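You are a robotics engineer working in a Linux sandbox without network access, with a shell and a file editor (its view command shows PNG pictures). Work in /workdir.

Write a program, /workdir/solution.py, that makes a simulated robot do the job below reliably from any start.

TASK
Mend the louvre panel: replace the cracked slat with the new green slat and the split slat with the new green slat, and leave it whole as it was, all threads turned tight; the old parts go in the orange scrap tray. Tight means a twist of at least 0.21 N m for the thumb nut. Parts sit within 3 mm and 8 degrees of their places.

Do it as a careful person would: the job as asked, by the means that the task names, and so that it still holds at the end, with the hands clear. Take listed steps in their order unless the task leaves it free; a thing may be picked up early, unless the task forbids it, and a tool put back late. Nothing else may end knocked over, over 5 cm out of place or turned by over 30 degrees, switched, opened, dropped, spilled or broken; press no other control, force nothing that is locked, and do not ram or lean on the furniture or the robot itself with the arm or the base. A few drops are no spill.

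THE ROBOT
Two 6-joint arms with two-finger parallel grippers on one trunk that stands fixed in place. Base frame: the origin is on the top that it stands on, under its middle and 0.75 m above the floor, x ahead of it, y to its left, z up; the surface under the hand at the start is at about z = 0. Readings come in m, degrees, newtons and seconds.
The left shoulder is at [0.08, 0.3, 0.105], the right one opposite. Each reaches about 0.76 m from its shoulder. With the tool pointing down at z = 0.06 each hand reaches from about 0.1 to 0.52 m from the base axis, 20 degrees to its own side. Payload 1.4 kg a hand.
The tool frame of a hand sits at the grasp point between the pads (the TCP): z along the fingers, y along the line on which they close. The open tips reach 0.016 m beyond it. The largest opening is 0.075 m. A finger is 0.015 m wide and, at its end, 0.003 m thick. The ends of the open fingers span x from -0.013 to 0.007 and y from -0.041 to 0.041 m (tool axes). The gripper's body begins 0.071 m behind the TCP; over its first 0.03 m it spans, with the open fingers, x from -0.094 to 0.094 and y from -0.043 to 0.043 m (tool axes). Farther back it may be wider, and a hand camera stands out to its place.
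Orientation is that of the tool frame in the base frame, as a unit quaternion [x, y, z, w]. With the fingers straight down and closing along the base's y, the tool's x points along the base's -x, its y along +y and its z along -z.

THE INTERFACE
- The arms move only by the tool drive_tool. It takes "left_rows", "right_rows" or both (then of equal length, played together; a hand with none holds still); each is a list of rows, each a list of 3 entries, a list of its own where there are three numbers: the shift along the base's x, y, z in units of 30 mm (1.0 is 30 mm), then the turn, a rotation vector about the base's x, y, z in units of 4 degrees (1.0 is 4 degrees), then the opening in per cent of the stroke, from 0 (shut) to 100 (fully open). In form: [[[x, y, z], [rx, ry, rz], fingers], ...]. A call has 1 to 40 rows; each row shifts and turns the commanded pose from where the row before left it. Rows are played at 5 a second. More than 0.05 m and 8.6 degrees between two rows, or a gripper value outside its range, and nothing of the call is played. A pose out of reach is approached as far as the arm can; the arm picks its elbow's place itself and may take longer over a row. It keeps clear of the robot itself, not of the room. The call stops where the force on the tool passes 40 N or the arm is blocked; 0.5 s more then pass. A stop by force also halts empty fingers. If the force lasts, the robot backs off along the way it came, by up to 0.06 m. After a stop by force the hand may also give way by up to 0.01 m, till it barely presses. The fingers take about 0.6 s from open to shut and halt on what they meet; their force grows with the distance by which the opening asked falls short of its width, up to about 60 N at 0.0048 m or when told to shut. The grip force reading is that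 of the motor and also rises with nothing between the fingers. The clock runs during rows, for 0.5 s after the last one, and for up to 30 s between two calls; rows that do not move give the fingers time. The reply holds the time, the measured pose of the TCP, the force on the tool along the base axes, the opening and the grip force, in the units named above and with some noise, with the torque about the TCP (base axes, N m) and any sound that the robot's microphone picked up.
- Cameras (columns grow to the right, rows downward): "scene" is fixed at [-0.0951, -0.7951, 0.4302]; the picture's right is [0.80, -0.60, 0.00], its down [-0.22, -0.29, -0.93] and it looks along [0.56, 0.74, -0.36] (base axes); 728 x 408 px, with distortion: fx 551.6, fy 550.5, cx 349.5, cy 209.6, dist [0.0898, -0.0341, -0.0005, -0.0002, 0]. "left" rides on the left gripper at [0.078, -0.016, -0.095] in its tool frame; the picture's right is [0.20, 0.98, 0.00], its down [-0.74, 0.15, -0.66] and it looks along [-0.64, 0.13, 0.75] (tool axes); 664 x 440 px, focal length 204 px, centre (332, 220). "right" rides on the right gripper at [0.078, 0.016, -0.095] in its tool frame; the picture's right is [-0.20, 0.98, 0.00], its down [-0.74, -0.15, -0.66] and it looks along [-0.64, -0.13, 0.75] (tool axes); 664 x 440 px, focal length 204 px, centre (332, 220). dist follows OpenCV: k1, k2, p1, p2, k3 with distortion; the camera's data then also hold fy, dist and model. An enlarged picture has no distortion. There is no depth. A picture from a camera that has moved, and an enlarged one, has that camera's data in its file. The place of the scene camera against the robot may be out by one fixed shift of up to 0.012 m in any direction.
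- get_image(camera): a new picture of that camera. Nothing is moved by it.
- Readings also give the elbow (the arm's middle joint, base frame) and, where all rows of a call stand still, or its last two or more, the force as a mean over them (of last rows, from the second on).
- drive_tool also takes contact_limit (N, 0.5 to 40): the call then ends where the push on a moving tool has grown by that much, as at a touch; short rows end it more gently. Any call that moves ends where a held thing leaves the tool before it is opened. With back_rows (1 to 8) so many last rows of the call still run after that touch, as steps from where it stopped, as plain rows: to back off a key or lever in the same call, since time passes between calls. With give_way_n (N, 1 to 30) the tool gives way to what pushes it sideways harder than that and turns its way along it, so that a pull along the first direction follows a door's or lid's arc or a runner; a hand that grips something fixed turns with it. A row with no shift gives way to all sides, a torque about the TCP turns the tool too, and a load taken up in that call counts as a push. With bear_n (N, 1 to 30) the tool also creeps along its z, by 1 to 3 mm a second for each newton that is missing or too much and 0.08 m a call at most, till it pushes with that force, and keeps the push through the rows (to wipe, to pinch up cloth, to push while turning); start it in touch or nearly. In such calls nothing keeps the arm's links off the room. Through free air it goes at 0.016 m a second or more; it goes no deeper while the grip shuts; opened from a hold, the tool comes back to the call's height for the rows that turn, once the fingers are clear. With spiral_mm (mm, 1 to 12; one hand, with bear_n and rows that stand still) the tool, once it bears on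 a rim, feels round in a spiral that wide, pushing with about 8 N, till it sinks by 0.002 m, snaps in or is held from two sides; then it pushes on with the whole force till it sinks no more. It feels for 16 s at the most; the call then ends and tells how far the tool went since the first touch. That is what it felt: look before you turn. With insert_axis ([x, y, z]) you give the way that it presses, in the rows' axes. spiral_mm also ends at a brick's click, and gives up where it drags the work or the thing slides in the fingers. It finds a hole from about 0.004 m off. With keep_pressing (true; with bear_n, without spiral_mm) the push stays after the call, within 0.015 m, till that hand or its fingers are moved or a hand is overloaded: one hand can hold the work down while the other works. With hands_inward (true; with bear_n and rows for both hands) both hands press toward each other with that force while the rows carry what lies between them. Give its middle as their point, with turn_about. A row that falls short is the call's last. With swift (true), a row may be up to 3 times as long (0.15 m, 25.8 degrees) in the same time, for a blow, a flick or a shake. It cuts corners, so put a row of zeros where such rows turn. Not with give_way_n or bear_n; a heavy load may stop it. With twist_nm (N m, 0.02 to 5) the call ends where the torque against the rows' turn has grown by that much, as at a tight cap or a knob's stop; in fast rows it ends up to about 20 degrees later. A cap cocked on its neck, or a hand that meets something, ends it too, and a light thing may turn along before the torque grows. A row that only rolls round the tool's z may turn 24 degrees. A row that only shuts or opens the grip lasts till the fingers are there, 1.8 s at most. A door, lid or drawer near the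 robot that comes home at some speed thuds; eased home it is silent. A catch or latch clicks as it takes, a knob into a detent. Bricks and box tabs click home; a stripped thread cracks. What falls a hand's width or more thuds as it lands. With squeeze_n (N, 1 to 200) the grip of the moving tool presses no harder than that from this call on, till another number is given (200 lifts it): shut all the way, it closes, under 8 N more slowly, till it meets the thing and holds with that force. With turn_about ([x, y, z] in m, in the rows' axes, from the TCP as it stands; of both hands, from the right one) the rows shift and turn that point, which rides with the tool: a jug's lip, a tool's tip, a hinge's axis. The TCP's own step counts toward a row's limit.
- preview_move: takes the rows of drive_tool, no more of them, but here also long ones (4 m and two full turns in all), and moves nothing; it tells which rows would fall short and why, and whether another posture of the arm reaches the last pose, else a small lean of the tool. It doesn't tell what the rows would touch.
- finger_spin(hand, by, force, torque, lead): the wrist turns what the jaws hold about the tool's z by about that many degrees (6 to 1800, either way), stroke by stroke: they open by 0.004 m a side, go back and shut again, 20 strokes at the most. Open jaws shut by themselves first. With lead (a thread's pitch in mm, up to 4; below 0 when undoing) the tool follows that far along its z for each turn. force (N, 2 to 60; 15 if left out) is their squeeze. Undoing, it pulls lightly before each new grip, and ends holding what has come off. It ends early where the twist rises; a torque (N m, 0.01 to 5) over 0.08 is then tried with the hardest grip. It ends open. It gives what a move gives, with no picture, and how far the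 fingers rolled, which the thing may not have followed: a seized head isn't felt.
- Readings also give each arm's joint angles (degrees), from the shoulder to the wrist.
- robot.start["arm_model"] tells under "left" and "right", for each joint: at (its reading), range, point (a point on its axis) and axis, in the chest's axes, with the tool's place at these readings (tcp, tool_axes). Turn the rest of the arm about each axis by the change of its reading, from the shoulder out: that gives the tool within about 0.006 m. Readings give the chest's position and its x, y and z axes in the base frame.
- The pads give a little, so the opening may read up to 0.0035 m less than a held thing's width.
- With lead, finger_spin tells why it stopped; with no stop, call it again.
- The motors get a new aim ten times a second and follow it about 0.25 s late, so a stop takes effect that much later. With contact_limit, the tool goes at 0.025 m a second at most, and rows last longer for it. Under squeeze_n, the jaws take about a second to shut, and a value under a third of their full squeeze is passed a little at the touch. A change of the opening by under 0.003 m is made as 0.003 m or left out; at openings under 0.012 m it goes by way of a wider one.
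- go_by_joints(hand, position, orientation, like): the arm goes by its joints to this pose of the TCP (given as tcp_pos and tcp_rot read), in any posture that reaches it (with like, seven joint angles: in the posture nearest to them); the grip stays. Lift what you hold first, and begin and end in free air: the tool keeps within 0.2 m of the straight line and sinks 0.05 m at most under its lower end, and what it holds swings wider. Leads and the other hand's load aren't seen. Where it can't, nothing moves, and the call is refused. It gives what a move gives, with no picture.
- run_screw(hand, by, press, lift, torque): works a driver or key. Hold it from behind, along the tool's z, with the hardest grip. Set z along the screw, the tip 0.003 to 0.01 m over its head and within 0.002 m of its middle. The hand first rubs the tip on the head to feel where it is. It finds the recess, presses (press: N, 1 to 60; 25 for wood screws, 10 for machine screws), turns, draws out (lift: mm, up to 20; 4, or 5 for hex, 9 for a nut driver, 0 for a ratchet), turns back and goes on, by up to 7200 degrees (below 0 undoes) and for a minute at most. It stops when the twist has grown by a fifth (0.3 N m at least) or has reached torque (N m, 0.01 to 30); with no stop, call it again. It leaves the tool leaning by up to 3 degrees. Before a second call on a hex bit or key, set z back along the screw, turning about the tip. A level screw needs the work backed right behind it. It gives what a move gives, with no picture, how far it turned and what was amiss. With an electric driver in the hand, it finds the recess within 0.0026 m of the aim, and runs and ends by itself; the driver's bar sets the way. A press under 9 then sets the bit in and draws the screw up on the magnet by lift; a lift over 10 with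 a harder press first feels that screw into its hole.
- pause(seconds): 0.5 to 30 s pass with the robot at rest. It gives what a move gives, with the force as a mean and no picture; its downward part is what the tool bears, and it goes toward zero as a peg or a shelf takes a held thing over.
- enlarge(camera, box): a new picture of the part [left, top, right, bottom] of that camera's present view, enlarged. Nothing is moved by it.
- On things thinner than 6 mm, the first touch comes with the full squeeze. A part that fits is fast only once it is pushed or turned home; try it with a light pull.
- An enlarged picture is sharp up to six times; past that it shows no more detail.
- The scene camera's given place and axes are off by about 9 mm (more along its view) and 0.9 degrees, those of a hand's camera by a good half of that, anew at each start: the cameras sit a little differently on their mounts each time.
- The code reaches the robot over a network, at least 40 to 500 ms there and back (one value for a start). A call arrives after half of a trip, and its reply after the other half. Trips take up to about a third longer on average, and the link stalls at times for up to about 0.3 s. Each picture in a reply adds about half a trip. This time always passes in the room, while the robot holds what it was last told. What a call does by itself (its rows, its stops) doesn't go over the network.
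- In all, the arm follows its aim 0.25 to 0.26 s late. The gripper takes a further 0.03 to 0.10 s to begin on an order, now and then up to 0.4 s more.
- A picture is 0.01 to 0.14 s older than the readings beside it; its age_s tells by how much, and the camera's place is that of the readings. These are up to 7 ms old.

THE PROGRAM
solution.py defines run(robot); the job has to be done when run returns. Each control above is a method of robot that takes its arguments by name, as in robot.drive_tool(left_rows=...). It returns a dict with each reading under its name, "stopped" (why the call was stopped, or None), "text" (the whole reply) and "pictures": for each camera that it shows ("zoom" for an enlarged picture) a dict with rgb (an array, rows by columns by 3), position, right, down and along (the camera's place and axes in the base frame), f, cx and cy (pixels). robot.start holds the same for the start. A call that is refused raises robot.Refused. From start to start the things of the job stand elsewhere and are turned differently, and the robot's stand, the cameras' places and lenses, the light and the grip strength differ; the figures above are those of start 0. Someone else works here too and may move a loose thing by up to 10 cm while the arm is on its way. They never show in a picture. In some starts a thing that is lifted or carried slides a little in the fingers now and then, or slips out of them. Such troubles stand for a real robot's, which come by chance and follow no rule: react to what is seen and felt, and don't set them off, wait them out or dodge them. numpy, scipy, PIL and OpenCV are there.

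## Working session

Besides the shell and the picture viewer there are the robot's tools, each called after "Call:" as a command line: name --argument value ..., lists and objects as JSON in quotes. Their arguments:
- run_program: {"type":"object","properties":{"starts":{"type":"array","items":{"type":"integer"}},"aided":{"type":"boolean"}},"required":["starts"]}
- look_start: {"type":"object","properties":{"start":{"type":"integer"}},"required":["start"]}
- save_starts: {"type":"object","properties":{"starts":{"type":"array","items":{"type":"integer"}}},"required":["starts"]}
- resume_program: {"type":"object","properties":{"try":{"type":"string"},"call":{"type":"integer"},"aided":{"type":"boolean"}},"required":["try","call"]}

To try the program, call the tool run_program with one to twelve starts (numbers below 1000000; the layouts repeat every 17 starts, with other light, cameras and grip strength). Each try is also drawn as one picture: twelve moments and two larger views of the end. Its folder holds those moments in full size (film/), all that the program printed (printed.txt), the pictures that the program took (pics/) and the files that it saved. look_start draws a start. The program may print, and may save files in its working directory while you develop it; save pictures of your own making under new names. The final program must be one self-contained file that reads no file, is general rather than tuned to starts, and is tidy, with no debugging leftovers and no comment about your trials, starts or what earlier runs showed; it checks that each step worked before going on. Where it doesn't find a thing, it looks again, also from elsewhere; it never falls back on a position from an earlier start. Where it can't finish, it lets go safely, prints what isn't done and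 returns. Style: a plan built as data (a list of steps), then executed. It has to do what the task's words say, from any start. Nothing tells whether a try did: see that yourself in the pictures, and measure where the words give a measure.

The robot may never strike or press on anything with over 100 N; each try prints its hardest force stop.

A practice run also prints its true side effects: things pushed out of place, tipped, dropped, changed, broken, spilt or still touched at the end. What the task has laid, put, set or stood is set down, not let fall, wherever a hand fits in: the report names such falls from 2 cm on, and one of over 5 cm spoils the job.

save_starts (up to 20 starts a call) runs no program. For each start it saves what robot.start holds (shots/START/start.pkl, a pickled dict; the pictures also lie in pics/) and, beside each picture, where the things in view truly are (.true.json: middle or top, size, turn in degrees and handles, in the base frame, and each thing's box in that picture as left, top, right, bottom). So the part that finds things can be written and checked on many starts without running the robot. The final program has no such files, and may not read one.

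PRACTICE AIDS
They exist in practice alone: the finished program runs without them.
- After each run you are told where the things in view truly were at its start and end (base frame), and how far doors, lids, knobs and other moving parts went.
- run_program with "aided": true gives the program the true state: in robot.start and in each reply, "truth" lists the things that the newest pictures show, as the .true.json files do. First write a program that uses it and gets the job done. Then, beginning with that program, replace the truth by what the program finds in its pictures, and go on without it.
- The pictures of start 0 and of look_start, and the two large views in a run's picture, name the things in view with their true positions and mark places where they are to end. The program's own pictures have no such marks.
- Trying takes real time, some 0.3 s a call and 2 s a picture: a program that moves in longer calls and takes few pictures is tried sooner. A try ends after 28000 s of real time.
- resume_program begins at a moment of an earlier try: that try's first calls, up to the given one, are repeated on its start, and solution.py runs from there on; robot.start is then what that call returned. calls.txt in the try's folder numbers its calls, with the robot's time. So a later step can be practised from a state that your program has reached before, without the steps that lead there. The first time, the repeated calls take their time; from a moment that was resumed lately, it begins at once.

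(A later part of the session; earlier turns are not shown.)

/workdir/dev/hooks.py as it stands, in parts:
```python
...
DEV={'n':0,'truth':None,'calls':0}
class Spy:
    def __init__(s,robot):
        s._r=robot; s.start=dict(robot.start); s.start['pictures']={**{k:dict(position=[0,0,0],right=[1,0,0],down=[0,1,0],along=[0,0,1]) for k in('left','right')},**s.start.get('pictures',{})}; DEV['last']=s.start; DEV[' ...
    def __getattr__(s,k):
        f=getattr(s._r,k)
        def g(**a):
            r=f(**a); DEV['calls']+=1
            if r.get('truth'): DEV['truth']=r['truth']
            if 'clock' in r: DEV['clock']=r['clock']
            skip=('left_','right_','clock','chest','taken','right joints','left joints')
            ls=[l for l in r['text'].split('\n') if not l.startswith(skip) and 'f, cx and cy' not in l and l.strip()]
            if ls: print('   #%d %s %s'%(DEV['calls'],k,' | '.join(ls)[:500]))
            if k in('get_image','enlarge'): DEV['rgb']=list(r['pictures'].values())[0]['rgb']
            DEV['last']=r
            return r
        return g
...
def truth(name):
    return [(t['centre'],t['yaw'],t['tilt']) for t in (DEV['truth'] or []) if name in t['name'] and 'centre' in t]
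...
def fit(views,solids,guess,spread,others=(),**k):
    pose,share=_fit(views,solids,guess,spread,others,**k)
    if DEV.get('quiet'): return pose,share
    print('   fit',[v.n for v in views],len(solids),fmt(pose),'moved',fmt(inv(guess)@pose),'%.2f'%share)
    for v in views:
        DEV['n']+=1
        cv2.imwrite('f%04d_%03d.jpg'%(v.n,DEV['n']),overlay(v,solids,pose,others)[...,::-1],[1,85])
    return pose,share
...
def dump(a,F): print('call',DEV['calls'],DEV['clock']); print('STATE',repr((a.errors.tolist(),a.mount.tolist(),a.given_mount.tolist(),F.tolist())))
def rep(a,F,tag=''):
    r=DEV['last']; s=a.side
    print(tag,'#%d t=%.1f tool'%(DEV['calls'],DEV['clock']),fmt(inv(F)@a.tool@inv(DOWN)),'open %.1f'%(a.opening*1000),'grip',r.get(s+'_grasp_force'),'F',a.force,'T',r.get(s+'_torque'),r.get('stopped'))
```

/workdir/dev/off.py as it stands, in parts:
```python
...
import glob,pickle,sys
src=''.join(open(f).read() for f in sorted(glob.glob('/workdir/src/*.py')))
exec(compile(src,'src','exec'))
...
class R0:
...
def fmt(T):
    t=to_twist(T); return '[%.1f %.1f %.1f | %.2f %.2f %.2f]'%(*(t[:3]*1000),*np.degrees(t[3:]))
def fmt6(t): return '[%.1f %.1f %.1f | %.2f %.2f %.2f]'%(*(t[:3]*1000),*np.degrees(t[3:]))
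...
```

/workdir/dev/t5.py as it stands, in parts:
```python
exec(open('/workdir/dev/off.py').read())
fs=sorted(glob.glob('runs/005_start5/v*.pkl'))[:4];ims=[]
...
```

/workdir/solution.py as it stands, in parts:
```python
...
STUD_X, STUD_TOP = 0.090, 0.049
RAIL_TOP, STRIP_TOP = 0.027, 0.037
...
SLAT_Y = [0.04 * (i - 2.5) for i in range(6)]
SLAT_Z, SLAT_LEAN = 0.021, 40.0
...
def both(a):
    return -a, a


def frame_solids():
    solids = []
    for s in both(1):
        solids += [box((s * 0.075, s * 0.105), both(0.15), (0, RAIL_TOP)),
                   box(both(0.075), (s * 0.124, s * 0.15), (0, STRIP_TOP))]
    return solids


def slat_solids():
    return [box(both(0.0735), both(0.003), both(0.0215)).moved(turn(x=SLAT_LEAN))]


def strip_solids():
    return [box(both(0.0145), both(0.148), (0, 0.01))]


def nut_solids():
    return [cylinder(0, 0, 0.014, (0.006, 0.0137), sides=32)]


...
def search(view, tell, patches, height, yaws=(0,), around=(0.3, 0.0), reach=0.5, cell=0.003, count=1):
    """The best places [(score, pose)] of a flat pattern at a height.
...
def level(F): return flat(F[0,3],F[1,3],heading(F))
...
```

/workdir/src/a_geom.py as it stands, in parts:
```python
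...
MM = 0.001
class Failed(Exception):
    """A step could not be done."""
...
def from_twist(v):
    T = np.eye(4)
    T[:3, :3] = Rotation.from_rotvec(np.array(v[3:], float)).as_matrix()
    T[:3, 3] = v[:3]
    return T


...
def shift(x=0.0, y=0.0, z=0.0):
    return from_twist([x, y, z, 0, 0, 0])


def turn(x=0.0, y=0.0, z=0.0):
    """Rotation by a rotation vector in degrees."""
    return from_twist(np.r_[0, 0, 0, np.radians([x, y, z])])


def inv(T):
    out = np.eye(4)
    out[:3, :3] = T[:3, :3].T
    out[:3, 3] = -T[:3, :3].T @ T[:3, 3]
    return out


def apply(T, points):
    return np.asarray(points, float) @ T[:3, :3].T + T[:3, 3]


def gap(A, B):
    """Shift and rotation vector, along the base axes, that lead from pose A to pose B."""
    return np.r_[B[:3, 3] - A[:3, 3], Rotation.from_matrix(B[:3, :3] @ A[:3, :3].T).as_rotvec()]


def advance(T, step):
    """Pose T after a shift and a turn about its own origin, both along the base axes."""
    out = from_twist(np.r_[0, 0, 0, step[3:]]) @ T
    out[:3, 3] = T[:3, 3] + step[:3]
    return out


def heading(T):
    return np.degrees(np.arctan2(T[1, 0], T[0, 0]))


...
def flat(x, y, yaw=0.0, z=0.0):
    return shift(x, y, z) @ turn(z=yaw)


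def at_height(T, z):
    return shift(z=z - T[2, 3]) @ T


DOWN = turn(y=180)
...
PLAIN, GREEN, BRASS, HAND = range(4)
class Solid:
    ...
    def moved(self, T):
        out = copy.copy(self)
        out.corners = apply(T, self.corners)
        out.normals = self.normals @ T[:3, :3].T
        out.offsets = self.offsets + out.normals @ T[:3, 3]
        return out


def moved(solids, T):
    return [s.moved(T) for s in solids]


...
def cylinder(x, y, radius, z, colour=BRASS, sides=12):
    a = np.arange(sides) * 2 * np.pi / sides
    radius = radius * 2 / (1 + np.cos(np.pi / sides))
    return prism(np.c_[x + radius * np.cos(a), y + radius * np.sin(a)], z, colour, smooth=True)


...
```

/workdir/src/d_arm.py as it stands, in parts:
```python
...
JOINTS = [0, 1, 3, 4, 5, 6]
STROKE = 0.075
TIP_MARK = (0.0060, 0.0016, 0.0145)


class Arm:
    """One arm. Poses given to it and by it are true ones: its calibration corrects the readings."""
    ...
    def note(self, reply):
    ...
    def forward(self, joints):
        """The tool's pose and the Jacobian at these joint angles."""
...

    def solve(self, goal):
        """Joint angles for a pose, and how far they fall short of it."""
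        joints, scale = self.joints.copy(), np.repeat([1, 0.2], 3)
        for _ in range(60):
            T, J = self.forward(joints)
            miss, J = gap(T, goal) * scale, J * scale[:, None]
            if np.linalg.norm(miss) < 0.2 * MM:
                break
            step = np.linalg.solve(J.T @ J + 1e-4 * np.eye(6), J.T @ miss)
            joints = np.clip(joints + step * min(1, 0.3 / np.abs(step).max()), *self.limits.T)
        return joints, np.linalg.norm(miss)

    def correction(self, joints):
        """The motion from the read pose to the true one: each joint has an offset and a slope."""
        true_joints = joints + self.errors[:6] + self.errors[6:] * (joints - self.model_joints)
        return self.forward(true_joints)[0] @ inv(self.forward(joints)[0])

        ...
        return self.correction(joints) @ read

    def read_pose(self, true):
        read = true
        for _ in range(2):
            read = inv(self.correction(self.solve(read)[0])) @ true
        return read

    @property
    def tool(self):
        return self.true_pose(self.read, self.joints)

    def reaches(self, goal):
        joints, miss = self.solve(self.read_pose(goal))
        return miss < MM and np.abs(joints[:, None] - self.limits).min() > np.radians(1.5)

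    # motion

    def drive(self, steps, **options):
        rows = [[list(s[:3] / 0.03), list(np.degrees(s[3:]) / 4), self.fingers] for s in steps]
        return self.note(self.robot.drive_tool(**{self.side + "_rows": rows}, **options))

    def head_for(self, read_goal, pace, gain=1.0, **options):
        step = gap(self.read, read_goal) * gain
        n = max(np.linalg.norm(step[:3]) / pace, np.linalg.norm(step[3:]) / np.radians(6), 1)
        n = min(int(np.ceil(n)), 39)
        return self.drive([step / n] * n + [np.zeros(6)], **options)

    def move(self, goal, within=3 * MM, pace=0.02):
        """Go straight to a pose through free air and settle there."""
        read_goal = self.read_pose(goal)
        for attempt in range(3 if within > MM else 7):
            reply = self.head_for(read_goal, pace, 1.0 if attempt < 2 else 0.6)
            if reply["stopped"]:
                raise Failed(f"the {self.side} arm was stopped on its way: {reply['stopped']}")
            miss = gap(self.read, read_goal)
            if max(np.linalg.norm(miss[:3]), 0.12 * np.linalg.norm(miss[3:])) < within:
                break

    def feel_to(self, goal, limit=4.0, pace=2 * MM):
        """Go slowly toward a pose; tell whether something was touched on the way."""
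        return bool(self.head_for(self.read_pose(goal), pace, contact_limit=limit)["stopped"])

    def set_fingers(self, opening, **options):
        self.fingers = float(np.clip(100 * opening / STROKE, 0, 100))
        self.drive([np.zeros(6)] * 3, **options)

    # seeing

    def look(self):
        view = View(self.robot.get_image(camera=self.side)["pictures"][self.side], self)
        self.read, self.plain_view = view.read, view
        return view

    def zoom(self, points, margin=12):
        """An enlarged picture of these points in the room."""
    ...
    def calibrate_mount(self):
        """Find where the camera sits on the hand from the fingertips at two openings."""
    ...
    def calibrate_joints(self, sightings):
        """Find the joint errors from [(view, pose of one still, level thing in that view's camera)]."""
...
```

```bash
cd /workdir && python3 - <<'EOF'
s=open('src/d_arm.py').read()
a=s.index("    def solve(self, goal):"); b=s.index("    def correction(")
s=s[:a]+'''    def solve(self, goal):
        """Joint angles that come nearest to a pose, position first, and the pose that they give."""
        joints, scale = self.joints.copy(), np.repeat([1, 0.05], 3)
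        low, high = self.limits.T + np.radians([[1], [-1]])
        for _ in range(60):
            T, J = self.forward(joints)
            miss, J = gap(T, goal) * scale, J * scale[:, None]
            pull = J.T @ miss
            J = J * ~((joints <= low) & (pull < 0) | (joints >= high) & (pull > 0))
            step = np.linalg.solve(J.T @ J + 1e-5 * np.eye(6), J.T @ miss)
            if np.abs(step).max() < 2e-4:
                break
            joints = np.clip(joints + step * min(1, 0.3 / np.abs(step).max()), low, high)
        return joints, T

'''+s[b:]
a=s.index("    def read_pose("); b=s.index("    @property\n    def tool(")
s=s[:a]+'''    def read_pose(self, true):
        """What the readings will be at a true pose, or at the nearest one in reach."""
        joints = self.solve(true)[0]
        read = inv(self.correction(joints)) @ true
        nearest = self.solve(read)[1]
        return read if distance(read, nearest) < 0.5 * MM else nearest

'''+s[b:]
a=s.index("    def reaches("); b=s.index("    # seeing")
s=s[:a]+'''    def reaches(self, goal):
        read = inv(self.correction(self.solve(goal)[0])) @ goal
        return distance(read, self.solve(read)[1]) < 0.5 * MM

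    # motion

    def row(self, step=STILL, fingers=None):
        fingers = self.fingers if fingers is None else fingers
        return [list(step[:3] / 0.03), list(np.degrees(step[3:]) / 4), fingers]

    def drive(self, rows, **options):
        return self.note(self.robot.drive_tool(**{self.side + "_rows": rows}, **options))

    def head_for(self, read_goal, pace, gain=1.0, **options):
        step = gap(self.read, read_goal) * gain
        n = max(np.linalg.norm(step[:3]) / pace, np.linalg.norm(step[3:]) / np.radians(8), 1)
        n = min(int(np.ceil(n)), 39)
        return self.drive([self.row(step / n)] * n + [self.row()], **options)

    def move(self, goal, within=5 * MM, pace=0.025):
        """Go straight to a pose through free air and settle there."""
        read_goal = self.read_pose(goal)
        for attempt in range(3 if within > MM else 6):
            before = self.force
            reply = self.head_for(read_goal, pace, 1.0 if attempt < 2 else 0.6)
            if reply["stopped"]:
                raise Failed(f"the {self.side} arm was stopped on its way: {reply['stopped']}")
            if distance(self.read, read_goal) < within:
                break

    def feel_to(self, goal, limit=4.0, pace=2 * MM):
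        """Go slowly toward a pose; tell whether something stands in the way."""
        read_goal = self.read_pose(goal)
        for _ in range(6):
            before = self.read
            if not self.head_for(read_goal, pace, contact_limit=limit)["stopped"]:
                return False
            if np.linalg.norm(gap(before, self.read)[:3]) < MM:
                break
        return True

    def set_fingers(self, opening, **options):
        self.fingers = float(np.clip(100 * opening / STROKE, 0, 100))
        self.drive([self.row()] * 2, **options)

    def rows_through(self, poses, fingers):
        reads = [self.read_pose(pose) for pose in poses]
        return [self.row(gap(a, b), fingers) for a, b in zip(reads, reads[1:])]

'''+s[b:]
s=s.replace("STROKE = 0.075\n","STROKE = 0.075\nSTILL = np.zeros(6)\n")
s=s.replace("            before = self.force\n","")
open('src/d_arm.py','w').write(s)
s=open('src/a_geom.py').read()
s=s.replace('''def advance(T, step):
    """Pose T after a shift and a turn about its own origin, both along the base axes."""
    out = from_twist(np.r_[0, 0, 0, step[3:]]) @ T
    out[:3, 3] = T[:3, 3] + step[:3]
    return out
''','''def distance(A, B, lever=0.12):
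    """The larger of the shift between two poses and what their turn does at the end of a lever."""
    step = gap(A, B)
    return max(np.linalg.norm(step[:3]), lever * np.linalg.norm(step[3:]))
''')
s=s.replace('''def at_height(T, z):''','''def level(T, z=0.0):
    return flat(T[0, 3], T[1, 3], heading(T), z)


def at_height(T, z):''')
open('src/a_geom.py','w').write(s)
EOF
cat > src/e_job.py <<'EOF'

# ---------------------------------------------------------------- the job

NEAR, FAR = -1, 1
SEATS = {**{("nut", s): shift(s * STUD_X, 0, STRIP_TOP) for s in both(1)},
         **{("strip", s): shift(s * STUD_X, 0, RAIL_TOP) for s in both(1)},
         **{("slat", i): shift(0, y, SLAT_Z) for i, y in enumerate(SLAT_Y)}}
SOLIDS = {"nut": nut_solids(), "strip": strip_solids(), "slat": slat_solids()}
FRAME_PATTERN = [(0.125, 0.17, -1), (0.105, 0.15, 1), (0.075, 0.124, 0)]
OVERVIEWS = [flat(0.28, -0.17, 0, 0.16), flat(0.24, -0.25, 0, 0.18), flat(0.27, -0.08, 20, 0.16)]
GOOD_FIT = 0.4
CLEAR = 0.105
NUT_GRIP, NUT_GAP, PITCH = 0.0225, 0.038, MM


class Job:
    def __init__(self, robot):
        self.right, self.left = Arm(robot, "right"), Arm(robot, "left")
        self.frame = None
        self.seated = set(SEATS)
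        self.lying = {}

    # the frame

    def panel(self, without=()):
        return frame_solids() + [solid for part in sorted(self.seated - set(without))
                                 for solid in moved(SOLIDS[part[0]], SEATS[part])]

    def travel(self, arm, goal, within=5 * MM):
        """Go up, across and down to a pose."""
        height = max(CLEAR, min(arm.tool[2, 3], goal[2, 3]))
        if arm.tool[2, 3] < height - 0.01:
            arm.move(at_height(arm.tool, height), within=0.02)
        if goal[2, 3] < height - 0.01:
            arm.move(at_height(goal, height), within=0.02)
        arm.move(goal, within)

    def find_frame(self):
        """Look for the frame from above; return the view that shows it."""
        for viewpoint in OVERVIEWS:
            self.travel(self.right, viewpoint @ DOWN, within=0.02)
            view = self.right.look()
            (_, guess), = search(view, is_green, FRAME_PATTERN, STRIP_TOP, np.arange(-44, 45, 4), (0.33, -0.17), 0.2)
            pose, share = fit([view], self.panel(), guess, (20, 20, 20, 5, 5, 5), reaches=(15, 8, 3, 1.5))
            if share > GOOD_FIT:
                self.frame = pose
                return view
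        raise Failed("the frame is not to be seen")

    def sight_frame(self, without=(), others=()):
        """Bring the frame's pose up to date from where the hand is; False if it has been moved."""
        pose, share = fit([self.right.look()], self.panel(without), level(self.frame), (5, 5, 3, 1, 1, 3), others)
        if share > GOOD_FIT:
            self.frame = pose
        return share > GOOD_FIT

    def hover(self, place, within=3 * MM):
        """Go to a pose that is given in the frame's axes, and see the frame from there."""
        for _ in range(3):
            self.travel(self.right, level(self.frame) @ place, within)
            if self.sight_frame():
                return
            self.find_frame()
        raise Failed("the frame does not stay in sight")

    def calibrate(self):
        arm = self.right
        view = self.find_frame()
        sightings = [(view, inv(view.camera) @ self.frame)]
        for x, y in ((-0.04, -0.225), (-0.04, 0.21), (0.03, -0.24)):
            self.travel(arm, level(self.frame) @ flat(x, y, 0, 0.07) @ DOWN, within=0.02)
            if arm.calibrate_mount():
                break
        else:
            raise Failed("the fingertips are not to be seen")
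        self.frame, misfit = arm.calibrate_joints(sightings)
        for x, y, z, yaw, roll in ((-0.09, -0.02, 0.11, -20, 0), (-0.08, 0, 0.11, 90, 0), (0.07, 0, 0.10, 80, 0),
                                   (0.07, 0, 0.10, 0, 0), (0, 0.10, 0.12, 0, 35), (0, -0.06, 0.12, 0, 35),
                                   (-0.04, 0.08, 0.14, 0, 0)):
            self.travel(arm, self.frame @ flat(x, y, yaw, z) @ turn(x=roll) @ DOWN, within=0.02)
            view = arm.look()
            pose, share = fit([view], self.panel(), self.frame, (10, 10, 10, 3, 3, 3), reaches=(10, 5, 3, 1.5))
            if share > GOOD_FIT:
                sightings.append((view, inv(view.camera) @ pose))
                self.frame, misfit = arm.calibrate_joints(sightings)
        print(misfit, np.degrees(arm.errors).round(2), fmt6(gap(arm.given_mount, arm.mount)))

    # nuts

    def over_stud(self, side, height, yaw):
        return self.frame @ flat(side * STUD_X, 0, yaw, STRIP_TOP + height) @ DOWN

    def stroke(self, side, height, yaws, rise):
        """Grip the nut, turn it between two yaws, let go and turn back."""
        arm, (first, last) = self.right, yaws
        arm.move(self.over_stud(side, height, first), within=1.2 * MM, pace=5 * MM)
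        path = [self.over_stud(side, height + rise * u, first + (last - first) * u) for u in np.linspace(0, 1, 11)]
        back = [self.over_stud(side, height + rise, yaw) for yaw in np.linspace(last, first, 9)]
        reply = arm.drive([arm.row(fingers=0), *arm.rows_through(path, 0), arm.row(fingers=0), arm.row(),
                           *arm.rows_through(back, arm.fingers), arm.row()], swift=True)
        if reply["stopped"]:
            raise Failed("the hand was stopped while it turned a nut: " + reply["stopped"])

    def take_off_nut(self, side):
        arm, nut = self.right, ("nut", side)
        arm.set_fingers(NUT_GAP)
        self.hover(flat(side * STUD_X, 0, -45, 0.085) @ DOWN)
        rise = 0.0
        for count in range(1, 25):
            self.stroke(side, NUT_GRIP + rise, (-45, 135), PITCH / 2)
            rise = min(rise + PITCH / 2, 6 * MM)
            if count % 3 == 1:
                screen = cylinder(side * STUD_X, 0, 0.016, (STRIP_TOP, 0.06), HAND).moved(self.frame)
                self.sight_frame([nut], [screen])
            if count >= 13:
                arm.move(self.over_stud(side, NUT_GRIP + rise, -45), within=MM)
                arm.set_fingers(0)
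                if not arm.feel_to(self.over_stud(side, NUT_GRIP + rise + 0.012, -45), limit=5):
                    break
                arm.set_fingers(NUT_GAP)
        self.seated.remove(nut)
        spot = flat(0.17, 0.02 + 0.025 * side, 50)
        self.travel(arm, spot @ shift(z=NUT_GRIP + 0.008) @ DOWN, within=2 * MM)
        arm.feel_to(spot @ shift(z=NUT_GRIP - 0.005) @ DOWN, pace=MM)
        arm.set_fingers(0.045)
        self.lying[nut] = spot

    def take_off_strip(self, side):
        a, strip = self.right, ("strip", side)
        a.set_fingers(NUT_GAP)
        G = lambda z: self.frame @ flat(side * STUD_X, -0.012, 90, z) @ DOWN
        self.hover(flat(side * STUD_X, -0.012, 90, 0.085) @ DOWN)
        a.move(G(0.06), within=MM)
        self.sight_frame()
        if a.feel_to(G(0.046)):
            raise Failed("blocked")
        F = self.frame
        a.move(G(.046),within=.0008); rep(a,F,'at')
        v=a.look(); a.zoom(apply(F,[(side*STUD_X-.02,-.03,.03),(side*STUD_X+.02,.01,.05)]))
        a.set_fingers(0); rep(a,F,'shut')
        for z in (.058,.075):
            t=a.feel_to(G(z),limit=6); rep(a,F,'lift %s'%t)
            if t: raise Failed("stuck")
            v=a.look(); print(truth('strip'),truth('frame'))
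        a.zoom(apply(F,[(side*STUD_X-.02,-.02,.03),(side*STUD_X+.02,.02,.07)]))
        a.zoom(apply(F,[(side*STUD_X-.02,-.15,.03),(side*STUD_X+.02,-.12,.07)]))
        self.seated.remove(strip)
        a.move(G(.10),within=.005)
        a.move(flat(.31,-.25,90,.11)@DOWN,within=.01)
        a.move(flat(.31,-.3,0,.11)@DOWN,within=.01)
        P=flat(.30,-.425+.027*side,0)
        a.move(P@shift(z=.10)@DOWN,within=.005)
        v=a.look()
        a.move(P@shift(z=.028)@DOWN,within=.002,pace=.01); rep(a,np.eye(4),'over')
        t=a.feel_to(P@shift(z=.012)@DOWN,limit=3,pace=.001); rep(a,np.eye(4),'down %s'%t)
        a.set_fingers(.038); v=a.look(); print(truth('strip'))
        a.move(P@shift(z=.11)@DOWN,within=.01); v=a.look()

    def photos(self):
        a = self.right
        a.set_fingers(.075)
        self.hover(flat(-.04,0,0,.13)@DOWN)
        F=level(self.frame)
        for p,yaw,roll,Z in (((.06,0,.10),0,0,[(.09,-.06),(.09,.02),(.09,.06)]),((-.09,-.02,.10),0,0,[(-.09,-.06),(-.09,0.02),(-.09,-.135)]),((.07,-.08,.09),90,0,[(.09,-.06),(.09,-.135),(.09,-.1)]),((-.07,-.02,.09),90,0,[(-.09,-.06),(-.09,-.135),(-.09,0)]),((.07,.1,.09),-30,0,[(.09,.06),(.09,.135)]),((0,0,.13),0,35,[(.09,.06),(-.09,0.06)])):
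            self.travel(a,F@flat(p[0],p[1],yaw,p[2])@turn(x=roll)@DOWN,within=.01)
            self.sight_frame()
            for x,y in Z: a.zoom(apply(F,[(x-.02,y-.02,.015),(x+.02,y+.02,.04)]),margin=4)
EOF
cat > src/f_plan.py <<'EOF'


PLAN = [
    ("calibrate the right arm", Job.calibrate),
    ("take off the near nut", Job.take_off_nut, NEAR),
    ("take off the far nut", Job.take_off_nut, FAR),
    ("take off the near strip", Job.take_off_strip, NEAR),
    ("take off the far strip", Job.take_off_strip, FAR),
    ("photos", Job.photos),
]
EOF
cat > dev/run.py <<'EOF'
import base64
def _dump(job,k):
    st={'step':k,'job':{n:v for n,v in job.__dict__.items() if n not in('right','left')},'arms':{s:{n:v for n,v in getattr(job,s).__dict__.items() if n in('errors','mount','given_mount','fingers','calibrated')} for s in('right','left')}}
    pickle.dump(st,open('state_%04d.pkl'%DEV['calls'],'wb'))
def run(robot):
    robot=Spy(robot); job=Job(robot); first=0; t0=time.time()
    if RESUME:
        DEV['calls']=RESUME[0]; st=pickle.loads(base64.b64decode(RESUME[1])); first=st['step']; job.__dict__.update(st['job'])
        for s in st['arms']: getattr(job,s).__dict__.update(st['arms'][s])
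    for k,(name,step,*args) in list(enumerate(PLAN))[first:LAST]:
        _dump(job,k); print('=== step %d %s: call %d, clock %.0f, real %.0f'%(k,name,DEV['calls'],DEV['clock'],time.time()-t0))
        try: step(job,*args)
        except Failed as e:
            print('FAILED',e); return
    _dump(job,k+1); print('=== end: call %d, clock %.0f, real %.0f'%(DEV['calls'],DEV['clock'],time.time()-t0))
EOF
cat > mk.py <<'EOF'
"""mk.py [run call] [last=N] [extra.py]: build a development solution.py"""
import sys,glob,base64,ast
a=sys.argv[1:]; last=[x for x in a if x.startswith('last=')]; extra=[x for x in a if x.endswith('.py')]; a=[x for x in a if x not in last+extra]
res=None
if a: res=(int(a[1]),base64.b64encode(open(f'runs/{a[0]}/state_{int(a[1]):04d}.pkl','rb').read()).decode())
s=''.join(open(f).read() for f in sorted(glob.glob('src/*.py')))+'\n'+open('dev/hooks.py').read()+''.join(open(f).read() for f in extra)+f'RESUME={res!r}\nLAST={last[0][5:] if last else None}\n'+open('dev/run.py').read()
ast.parse(s); open('solution.py','w').write(s)
EOF
python3 - <<'EOF'
s=open('/workdir/dev/hooks.py').read()
s=s.replace("""            if ls: print('   #%d %s %s'%(DEV['calls'],k,' | '.join(ls)[:500]))
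""","""            ls=[l.replace('the force on the tool changed by as much as was asked; the commanded pose now lies on the row\\'s line, as far along as the tool got','TOUCH') for l in ls]
            if k=='drive_tool':
                sd='right' if 'right_rows' in a else 'left'
                LOG.write('#%d t=%.1f %s n=%d %s pos %s F %s T %s open %.1f grip %.0f %s\\n'%(DEV['calls'],r['clock'],sd,len(a[sd+'_rows']),{x:y for x,y in a.items() if 'rows' not in x},np.round(np.array(r[sd+'_tcp_pos'])*1000,1),r[sd+'_ft_force'],r[sd+'_torque'],r[sd+'_opening']*1000,r[sd+'_grasp_force'],' | '.join(ls))); LOG.flush()
            if ls: print('   #%d %s %s'%(DEV['calls'],k,' | '.join(ls)[:500]))
""").replace("class Spy:","LOG=open('log.txt','w')\nclass Spy:")
open('/workdir/dev/hooks.py','w').write(s)
s=open('/workdir/dev/off.py').read()
s=s.replace("sorted(glob.glob('/workdir/src/*.py'))","sorted(glob.glob('/workdir/src/*.py'))")
EOF
python3 mk.py && python3 - <<'EOF'
exec(open('/workdir/dev/off.py').read())
import time
a=Arm(R0(1),'right')
for p in (flat(.28,-.17,0,.16),flat(.46,-.18,-45,.105),flat(.46,-.18,135,.06),flat(.46,-.18,-45,.06),flat(.17,.045,50,.105),flat(.17,.045,50,.02),flat(.3,-.45,0,.11),flat(.24, -0.25, 0, 0.18)):
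    t=time.time(); g=p@DOWN; r=a.read_pose(g); print(fmt(p),a.reaches(g),fmt6(gap(g,r)),np.degrees(a.solve(g)[0]).round(),'%.3f'%(time.time()-t))
EOF
```

```text
[280.0 -170.0 160.0 | 0.00 0.00 0.00] True [-0.0 0.0 -0.0 | 0.00 0.00 0.00] [26.  5. 91. 84. 90. 26.] 0.006
[460.0 -180.0 105.0 | 0.00 0.00 -45.00] True [0.0 0.0 0.0 | -0.00 0.00 -0.00] [12. 40. 54. 85. 90. 57.] 0.007
[460.0 -180.0 60.0 | 0.00 0.00 135.00] True [0.0 -0.0 0.0 | 0.00 0.00 -0.00] [  22.   29.   83.   68.   90. -113.] 0.010
[460.0 -180.0 60.0 | 0.00 0.00 -45.00] True [0.0 0.0 -0.0 | -0.00 0.00 0.00] [12. 40. 66. 74. 90. 57.] 0.007
[170.0 45.0 105.0 | 0.00 0.00 50.00] True [0.0 -0.0 0.0 | 0.00 0.00 -0.00] [70. 30. 71. 79. 90. 20.] 0.009
[170.0 45.0 20.0 | 0.00 0.00 50.00] True [-0.0 -0.0 -0.0 | -0.00 -0.00 0.00] [70. 32. 87. 61. 90. 20.] 0.009
[300.0 -450.0 110.0 | 0.00 0.00 0.00] True [-0.0 0.0 -0.0 | 0.00 -0.00 0.00] [-28.  11.  96.  73.  90. -28.] 0.006
[240.0 -250.0 180.0 | 0.00 0.00 0.00] False [0.1 0.0 -0.5 | 0.56 -2.00 0.02] [ 12. -10. 101.  87.  90.  12.] 0.007
```

```bash
cd /workdir && python3 - <<'EOF'
s=open('src/d_arm.py').read()
a=s.index("    def read_pose("); b=s.index("    @property\n    def tool(")
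s=s[:a]+'''    def read_pose(self, true):
        """What the readings will be at a true pose."""
        read = true
        for _ in range(2):
            read = inv(self.correction(self.solve(read)[0])) @ true
        return read

    def aim(self, true):
        """The readings to aim at for a true pose, or for the nearest one in reach."""
        read = self.read_pose(true)
        nearest = self.solve(read)[1]
        return read if distance(read, nearest) < 0.5 * MM else nearest

'''+s[b:]
a=s.index("    def reaches("); b=s.index("    # motion")
s=s[:a]+'''    def reaches(self, goal):
        read = self.read_pose(goal)
        return distance(read, self.solve(read)[1]) < 0.5 * MM

'''+s[b:]
s=s.replace("read_goal = self.read_pose(goal)","read_goal = self.aim(goal)")
open('src/d_arm.py','w').write(s)
EOF
python3 mk.py
```

```text
(no output)
```

Call:
run_program --starts '[0,10,1]' --aided true

```text
start 0: the program ran to its end; ended at 385 s after 247 calls; force stops 0; side effects: none; picture: runs/010_start0/film.png
truly, at the start (base frame, m): green louvre frame middle [0.359, -0.162, 0.025], turned -83.0 degrees; green slat middle [0.342, -0.063, 0.021], turned -83.0 degrees; green slat middle [0.333, 0.21, 0.03], turned -104.0 degrees; green slat middle [0.352, -0.143, 0.021], turned -83.0 degrees; green slat middle [0.356, -0.182, 0.021], turned -83.0 degrees; green slat middle [0.318, 0.15, 0.03], turned -104.0 degrees; green slat middle [0.366, -0.262, 0.021], turned -83.0 degrees; cover strip middle [0.265, -0.173, 0.032], turned -83.0 degrees; cover strip middle [0.443, -0.152, 0.032], turned -83.0 degrees; thumb nut middle [0.265, -0.173, 0.044], turned -83.0 degrees; thumb nut middle [0.443, -0.152, 0.044], turned -83.0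 degrees; cracked slat middle [0.347, -0.103, 0.021], turned -83.0 degrees; split slat middle [0.361, -0.222, 0.021], turned -83.0 degrees; orange scrap tray top [0.326, 0.365, 0.004], turned -92.0 degrees; orange scrap tray middle [0.326, 0.365, 0.015], turned -92.0 degrees; slat rest middle [0.326, 0.18, 0.012], turned -104.0 degrees
truly, at the end (base frame, m): green louvre frame middle [0.36, -0.163, 0.025], turned -83.0 degrees; green slat middle [0.342, -0.064, 0.021], turned -83.0 degrees; green slat middle [0.333, 0.21, 0.03], turned -104.0 degrees; green slat middle [0.352, -0.144, 0.021], turned -83.0 degrees; green slat middle [0.356, -0.183, 0.021], turned -83.0 degrees; green slat middle [0.318, 0.15, 0.03], turned -104.0 degrees; green slat middle [0.366, -0.263, 0.021], turned -83.0 degrees; cover strip middle [0.317, -0.453, 0.005], turned 180.0 degrees; cover strip middle [0.318, -0.397, 0.005], turned -180.0 degrees; thumb nut middle [0.176, 0.041, 0.007], turned -174.0 degrees; cracked slat middle [0.347, -0.104, 0.021], turned -83.0 degrees; split slat middle [0.361, -0.223, 0.021], turned -83.0 degrees; orange scrap tray top [0.326, 0.365, 0.004], turned -92.0 degrees; orange scrap tray middle [0.326, 0.365, 0.015], turned -92.0 degrees; slat rest middle [0.326, 0.18, 0.012], turned -104.0 degrees; desk fan speed dial middle [0.467, 0.553, 0.047], turned to 0.0 degrees (shut 0.0, open 120.0)
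truly, parts that move: mosquito heater switch turns from -7 (shut) to 7 (open) degrees: -7 at the start, -7 to -7 on the way, -7 at the end; desk fan speed dial turns from 0 (shut) to 120 (open) degrees: 0 at the start, 0 to 0 on the way, 0 at the end
-83.0, 0)]
=== step 4 take off the far strip: call 170, clock 309, real 532
   fit [175] 11 [349.9 -161.9 -0.6 | 0.21 -0.12 7.00] moved [0.8 -0.1 -0.6 | 0.21 -0.14 0.23] 0.60
   fit [182] 11 [349.1 -162.0 0.0 | -0.24 -0.34 7.08] moved [-0.9 0.0 0.0 | -0.26 -0.32 0.08] 0.33
   #183 drive_tool stopped in row 9 (right hand): TOUCH
   #184 drive_tool stopped in row 2 (right hand): TOUCH
at #187 t=328.9 tool [90.5 -12.0 45.4 | 0.07 0.05 89.95] open 38.0 grip 0.1 F [0.  0.7 0. ] T [0.03, 0.0, 0.01] None
shut #190 t=330.3 tool [89.3 -12.0 45.2 | 0.21 0.29 89.94] open 28.1 grip 60.2 F [ 0.08 -0.08 -0.39] T [-0.01, 0.01, 0.0] None
lift False #191 t=332.5 tool [90.2 -11.8 54.7 | 0.20 0.17 89.94] open 28.1 grip 60.2 F [-0.2 -1.1 -1. ] T [0.02, -0.01, 0.03] None
[([0.317, -0.453, 0.005], 180.0, 0), ([0.444, -0.152, 0.042], -83.0, 0)] [([0.36, -0.163, 0.025], -83.0, 0)]
lift False #193 t=335.6 tool [89.5 -12.0 75.2 | 0.06 -0.07 89.95] open 28.1 grip 60.0 F [ 0.6  0.3 -0.5] T [-0.03, -0.01, -0.04] None
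[([0.317, -0.453, 0.005], 180.0, 0), ([0.443, -0.153, 0.062], -83.0, 0)] [([0.36, -0.163, 0.025], -83.0, 0)]
over #204 t=348.5 tool [300.2 -397.8 26.6 | 0.18 0.17 0.21] open 28.1 grip 60.2 F [ 1.  -0.8 -1.5] T [-0.02, 0.03, 0.01] None
   #205 drive_tool stopped in row 16 (right hand): TOUCH
   #206 drive_tool stopped in row 5 (right hand): TOUCH
down True #206 t=353.7 tool [300.9 -397.3 16.7 | -0.06 -0.17 0.21] open 28.1 grip 60.1 F [0.1 0.  0.2] T [-0.01, -0.01, 0.01] stopped in row 5 (right hand): the force on the tool changed by as much as was asked; the commanded pose now lies on the row's line, as far along as the tool got
[([0.317, -0.453, 0.005], 180.0, 0), ([0.318, -0.397, 0.005], -180.0, 0)]
=== step 5 photos: call 210, clock 357, real 594
   fit [213] 10 [349.2 -161.0 -0.8 | -0.14 0.11 6.86] moved [-0.6 0.9 -0.8 | -0.13 0.11 -0.15] 0.50
   fit [215] 10 [349.4 -162.4 -0.5 | -0.11 0.06 6.50] moved [-0.0 -1.4 -0.5 | -0.11 0.06 -0.36] 0.69
   fit [220] 10 [349.4 -161.3 -0.3 | -0.01 -0.02 6.89] moved [0.1 1.1 -0.3 | -0.01 -0.02 0.39] 0.63
   fit [226] 10 [350.4 -163.5 -0.6 | -0.10 -0.69 6.80] moved [0.8 -2.3 -0.6 | -0.14 -0.69 -0.10] 0.69
   fit [233] 10 [349.9 -160.9 0.2 | 0.20 -0.01 6.97] moved [-0.2 2.7 0.2 | 0.20 -0.02 0.18] 0.38
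   fit [240] 10 [349.3 -161.3 -0.5 | 0.38 -0.13 6.71] moved [-0.8 2.3 -0.5 | 0.37 -0.15 -0.09] 0.69
   fit [245] 10 [349.3 -161.9 0.2 | -0.20 0.15 6.74] moved [-0.1 -0.6 0.2 | -0.19 0.16 0.04] 0.57
=== end: call 247, clock 384, real 626

start 10: the program ran to its end; ended at 423 s after 242 calls; force stops 0; side effects: none; picture: runs/010_start10/film.png
truly, at the start (base frame, m): green louvre frame middle [0.295, -0.168, 0.025], turned -104.0 degrees; green slat middle [0.314, -0.07, 0.021], turned -104.0 degrees; green slat middle [0.264, 0.23, 0.03], turned -83.0 degrees; green slat middle [0.295, -0.147, 0.021], turned -104.0 degrees; green slat middle [0.285, -0.186, 0.021], turned -104.0 degrees; green slat middle [0.272, 0.168, 0.03], turned -83.0 degrees; green slat middle [0.266, -0.264, 0.021], turned -104.0 degrees; cover strip middle [0.203, -0.145, 0.032], turned -104.0 degrees; cover strip middle [0.377, -0.189, 0.032], turned -104.0 degrees; thumb nut middle [0.203, -0.145, 0.044], turned -104.0 degrees; thumb nut middle [0.377, -0.189, 0.044], turned -104.0 degrees; cracked slat middle [0.304, -0.109, 0.021], turned -104.0 degrees; split slat middle [0.275, -0.225, 0.021], turned -104.0 degrees; orange scrap tray top [0.27, 0.37, 0.004], turned -90.0 degrees; louvre leaflet middle [0.57, -0.285, 0.133], turned -90.0 degrees; orange scrap tray middle [0.27, 0.37, 0.015], turned -90.0 degrees
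truly, at the end (base frame, m): green louvre frame middle [0.301, -0.163, 0.025], turned -104.0 degrees; green slat middle [0.32, -0.065, 0.021], turned -104.0 degrees; green slat middle [0.264, 0.23, 0.03], turned -83.0 degrees; green slat middle [0.3, -0.142, 0.021], turned -104.0 degrees; green slat middle [0.29, -0.181, 0.021], turned -104.0 degrees; green slat middle [0.272, 0.168, 0.03], turned -83.0 degrees; green slat middle [0.271, -0.259, 0.021], turned -105.0 degrees; cover strip middle [0.303, -0.453, 0.005], turned -180.0 degrees; cover strip middle [0.304, -0.398, 0.005], turned 180.0 degrees; thumb nut middle [0.163, -0.007, 0.007], turned -176.0 degrees; thumb nut middle [0.164, 0.044, 0.007], turned -176.0 degrees; cracked slat middle [0.31, -0.104, 0.021], turned -104.0 degrees; split slat middle [0.28, -0.22, 0.021], turned -104.0 degrees; orange scrap tray top [0.27, 0.37, 0.004], turned -90.0 degrees; orange scrap tray middle [0.27, 0.37, 0.015], turned -90.0 degrees; slat rest middle [0.268, 0.199, 0.012], turned -83.0 degrees
truly, parts that move: mosquito heater switch turns from -7 (shut) to 7 (open) degrees: -7 at the start, -7 to -7 on the way, -7 at the end
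s far along as the tool got
[([0.303, -0.453, 0.005], -180.0, 0), ([0.383, -0.184, 0.032], -104.0, 0)]
=== step 4 take off the far strip: call 168, clock 338, real 565
   fit [172] 11 [304.1 -161.1 0.7 | 0.04 0.12 -14.43] moved [0.4 -0.1 0.7 | 0.02 0.13 0.20] 0.54
   fit [175] 11 [303.6 -161.4 0.7 | -0.06 0.23 -14.34] moved [-0.4 -0.3 0.7 | -0.09 0.22 0.09] 0.58
at #182 t=356.5 tool [90.8 -11.4 46.2 | -0.16 -0.07 89.67] open 38.1 grip 0.1 F [-0.5 -0.2  0.9] T [-0.02, 0.0, -0.01] None
shut #185 t=358.6 tool [90.8 -11.4 46.1 | -0.16 -0.07 89.83] open 28.1 grip 50.7 F [0.66 0.07 0.28] T [-0.02, 0.01, 0.03] None
lift False #186 t=360.8 tool [89.7 -13.0 54.3 | -0.06 0.20 89.67] open 28.1 grip 50.6 F [ 0.1  0.5 -1.7] T [0.03, 0.01, 0.04] None
[([0.303, -0.453, 0.005], -180.0, 0), ([0.383, -0.185, 0.041], -104.0, 0)] [([0.301, -0.163, 0.025], -104.0, 0)]
lift False #188 t=364.3 tool [88.9 -12.6 76.0 | 0.19 0.10 90.16] open 28.1 grip 51.3 F [-1.6  0.  -0.8] T [0.02, -0.01, 0.0] None
[([0.303, -0.453, 0.005], -180.0, 0), ([0.382, -0.184, 0.062], -104.0, 0)] [([0.301, -0.163, 0.025], -104.0, 0)]
over #198 t=377.4 tool [299.6 -398.0 26.7 | 0.15 0.16 -0.10] open 28.1 grip 50.9 F [ 0.6 -0.9 -1.1] T [-0.04, 0.05, 0.04] None
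   #199 drive_tool stopped in row 11 (right hand): TOUCH
   #200 drive_tool stopped in row 4 (right hand): TOUCH
down True #200 t=381.9 tool [299.6 -397.7 19.0 | 0.15 0.05 -0.10] open 28.1 grip 50.7 F [-0.4 -0.7  0.7] T [0.01, -0.01, -0.01] stopped in row 4 (right hand): the force on the tool changed by as much as was asked; the commanded pose now lies on the row's line, as far along as the tool got
[([0.303, -0.453, 0.005], -180.0, 0), ([0.304, -0.398, 0.005], 180.0, 0)]
=== step 5 photos: call 204, clock 385, real 628
   fit [208] 10 [305.1 -161.1 -0.5 | 0.00 -0.04 -14.48] moved [1.4 0.6 -0.5 | 0.01 -0.04 -0.13] 0.58
   fit [210] 10 [304.9 -160.8 -1.1 | -0.05 -0.27 -14.53] moved [-0.3 0.2 -1.1 | -0.01 -0.27 -0.05] 0.65
   fit [215] 10 [303.8 -160.1 0.2 | 0.14 -0.10 -14.25] moved [-1.3 0.4 0.2 | 0.15 -0.08 0.28] 0.76
   fit [221] 10 [303.9 -160.7 0.3 | 0.24 0.22 -14.34] moved [0.3 -0.6 0.3 | 0.21 0.25 -0.09] 0.77
   fit [228] 10 [303.5 -160.2 -0.7 | 0.35 0.60 -14.40] moved [-0.6 0.4 -0.7 | 0.28 0.63 -0.06] 0.68
   fit [235] 10 [305.1 -160.6 0.0 | -0.12 -0.18 -14.26] moved [1.7 -0.0 0.0 | -0.10 -0.20 0.14] 0.66
   fit [240] 10 [304.7 -160.1 -0.1 | -0.06 0.04 -14.77] moved [-0.6 0.4 -0.1 | -0.07 0.04 -0.51] 0.51
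=== end: call 242, clock 422, real 668

start 1: the program ran to its end; ended at 383 s after 188 calls; force stops 0; side effects: none; picture: runs/010_start1/film.png
truly, at the start (base frame, m): green louvre frame middle [0.373, -0.184, 0.025], turned -91.0 degrees; green slat middle [0.368, -0.084, 0.021], turned -91.0 degrees; green slat middle [0.33, 0.204, 0.03], turned -77.0 degrees; green slat middle [0.367, -0.164, 0.021], turned -91.0 degrees; green slat middle [0.367, -0.204, 0.021], turned -91.0 degrees; green slat middle [0.344, 0.144, 0.03], turned -77.0 degrees; green slat middle [0.366, -0.284, 0.021], turned -91.0 degrees; cover strip middle [0.277, -0.183, 0.032], turned -91.0 degrees; cover strip middle [0.457, -0.185, 0.032], turned -91.0 degrees; thumb nut middle [0.277, -0.183, 0.044], turned -91.0 degrees; thumb nut middle [0.457, -0.185, 0.044], turned -91.0 degrees; cracked slat middle [0.368, -0.124, 0.021], turned -91.0 degrees; split slat middle [0.366, -0.244, 0.021], turned -91.0 degrees; orange scrap tray top [0.329, 0.368, 0.004], turned -88.0 degrees; orange scrap tray middle [0.329, 0.368, 0.015], turned -88.0 degrees; slat rest middle [0.337, 0.174, 0.012], turned -77.0 degrees
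truly, at the end (base frame, m): green louvre frame middle [0.365, -0.183, 0.025], turned -89.0 degrees; green slat middle [0.358, -0.083, 0.021], turned -89.0 degrees; green slat middle [0.33, 0.204, 0.03], turned -77.0 degrees; green slat middle [0.359, -0.163, 0.021], turned -89.0 degrees; green slat middle [0.36, -0.203, 0.021], turned -89.0 degrees; green slat middle [0.344, 0.144, 0.03], turned -77.0 degrees; green slat middle [0.361, -0.283, 0.021], turned -89.0 degrees; cover strip middle [0.31, -0.456, 0.005], turned -180.0 degrees; cover strip middle [0.449, -0.181, 0.032], turned -89.0 degrees; thumb nut middle [0.168, -0.012, 0.007], turned 177.0 degrees; thumb nut middle [0.168, 0.037, 0.007], turned -179.0 degrees; cracked slat middle [0.358, -0.123, 0.021], turned -89.0 degrees; split slat middle [0.361, -0.243, 0.021], turned -89.0 degrees; orange scrap tray top [0.329, 0.368, 0.004], turned -88.0 degrees; orange scrap tray middle [0.329, 0.368, 0.015], turned -88.0 degrees; slat rest middle [0.337, 0.174, 0.012], turned -77.0 degrees
opped in row 8 (right hand): TOUCH
   #126 drive_tool stopped in row 7 (right hand): TOUCH
   #127 drive_tool stopped in row 8 (right hand): TOUCH
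   #128 drive_tool stopped in row 5 (right hand): TOUCH
=== step 3 take off the near strip: call 129, clock 295, real 495
   fit [134] 12 [362.1 -179.3 1.1 | 0.19 0.43 1.01] moved [-0.4 -1.3 1.1 | 0.19 0.43 0.15] 0.55
   fit [140] 12 [361.7 -178.6 1.1 | 0.35 0.60 1.06] moved [-0.5 0.7 1.1 | 0.35 0.59 0.05] 0.41
at #147 t=319.5 tool [-90.0 -12.0 46.2 | -0.04 0.07 89.99] open 38.4 grip 0.2 F [ 0.1 -0.1 -0.3] T [-0.01, -0.01, -0.02] None
shut #150 t=321.7 tool [-89.6 -11.9 46.3 | -0.04 -0.19 89.99] open 27.9 grip 57.0 F [0.53 0.3  0.02] T [-0.02, 0.0, 0.02] None
lift False #151 t=323.9 tool [-90.8 -11.9 56.4 | 0.08 0.20 90.15] open 27.9 grip 57.1 F [-0.1 -0.6 -1.4] T [-0.03, -0.02, 0.0] None
[([0.268, -0.185, 0.043], -89.0, 0), ([0.449, -0.181, 0.032], -89.0, 0)] [([0.365, -0.183, 0.025], -89.0, 0)]
lift False #153 t=327.5 tool [-89.3 -10.8 75.8 | -0.04 0.09 89.99] open 27.9 grip 57.1 F [ 1.1 -0.2 -0.1] T [-0.01, -0.01, 0.01] None
[([0.27, -0.184, 0.062], -89.0, 0), ([0.449, -0.181, 0.032], -89.0, 0)] [([0.365, -0.183, 0.025], -89.0, 0)]
over #163 t=341.8 tool [300.8 -452.7 26.5 | 0.11 0.07 0.10] open 27.9 grip 57.1 F [ 2.1 -0.2 -0.3] T [0.01, 0.03, 0.01] None
   #164 drive_tool stopped in row 13 (right hand): TOUCH
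   #165 drive_tool stopped in row 4 (right hand): TOUCH
down True #165 t=346.7 tool [299.0 -452.5 20.4 | -0.01 -0.05 -0.02] open 27.9 grip 56.3 F [0.2 0.3 0.4] T [0.0, -0.06, 0.02] stopped in row 4 (right hand): the force on the tool changed by as much as was asked; the commanded pose now lies on the row's line, as far along as the tool got
[([0.31, -0.456, 0.005], -180.0, 0), ([0.449, -0.181, 0.032], -89.0, 0)]
=== step 4 take off the far strip: call 169, clock 350, real 566
   fit [173] 11 [361.8 -178.7 1.1 | -0.13 -0.43 1.07] moved [0.1 -0.2 1.1 | -0.13 -0.43 0.01] 0.35
   fit [176] 11 [362.0 -179.0 -0.3 | -0.13 -0.38 0.82] moved [5.0 0.0 -0.3 | -0.13 -0.38 0.82] 0.50
   fit [179] 11 [362.6 -180.4 1.2 | -0.31 -0.28 0.81] moved [0.7 -1.4 1.2 | -0.31 -0.28 -0.02] 0.40
   fit [182] 11 [362.1 -178.6 -0.1 | -0.13 -0.41 0.87] moved [5.1 0.4 -0.1 | -0.13 -0.41 0.87] 0.49
   fit [185] 11 [362.8 -180.4 1.0 | -0.17 -0.41 0.83] moved [0.7 -1.8 1.0 | -0.17 -0.41 -0.04] 0.35
   fit [188] 11 [362.0 -178.6 -0.3 | -0.07 -0.42 0.87] moved [5.0 0.4 -0.3 | -0.07 -0.42 0.87] 0.49
FAILED the frame does not stay in sight
```

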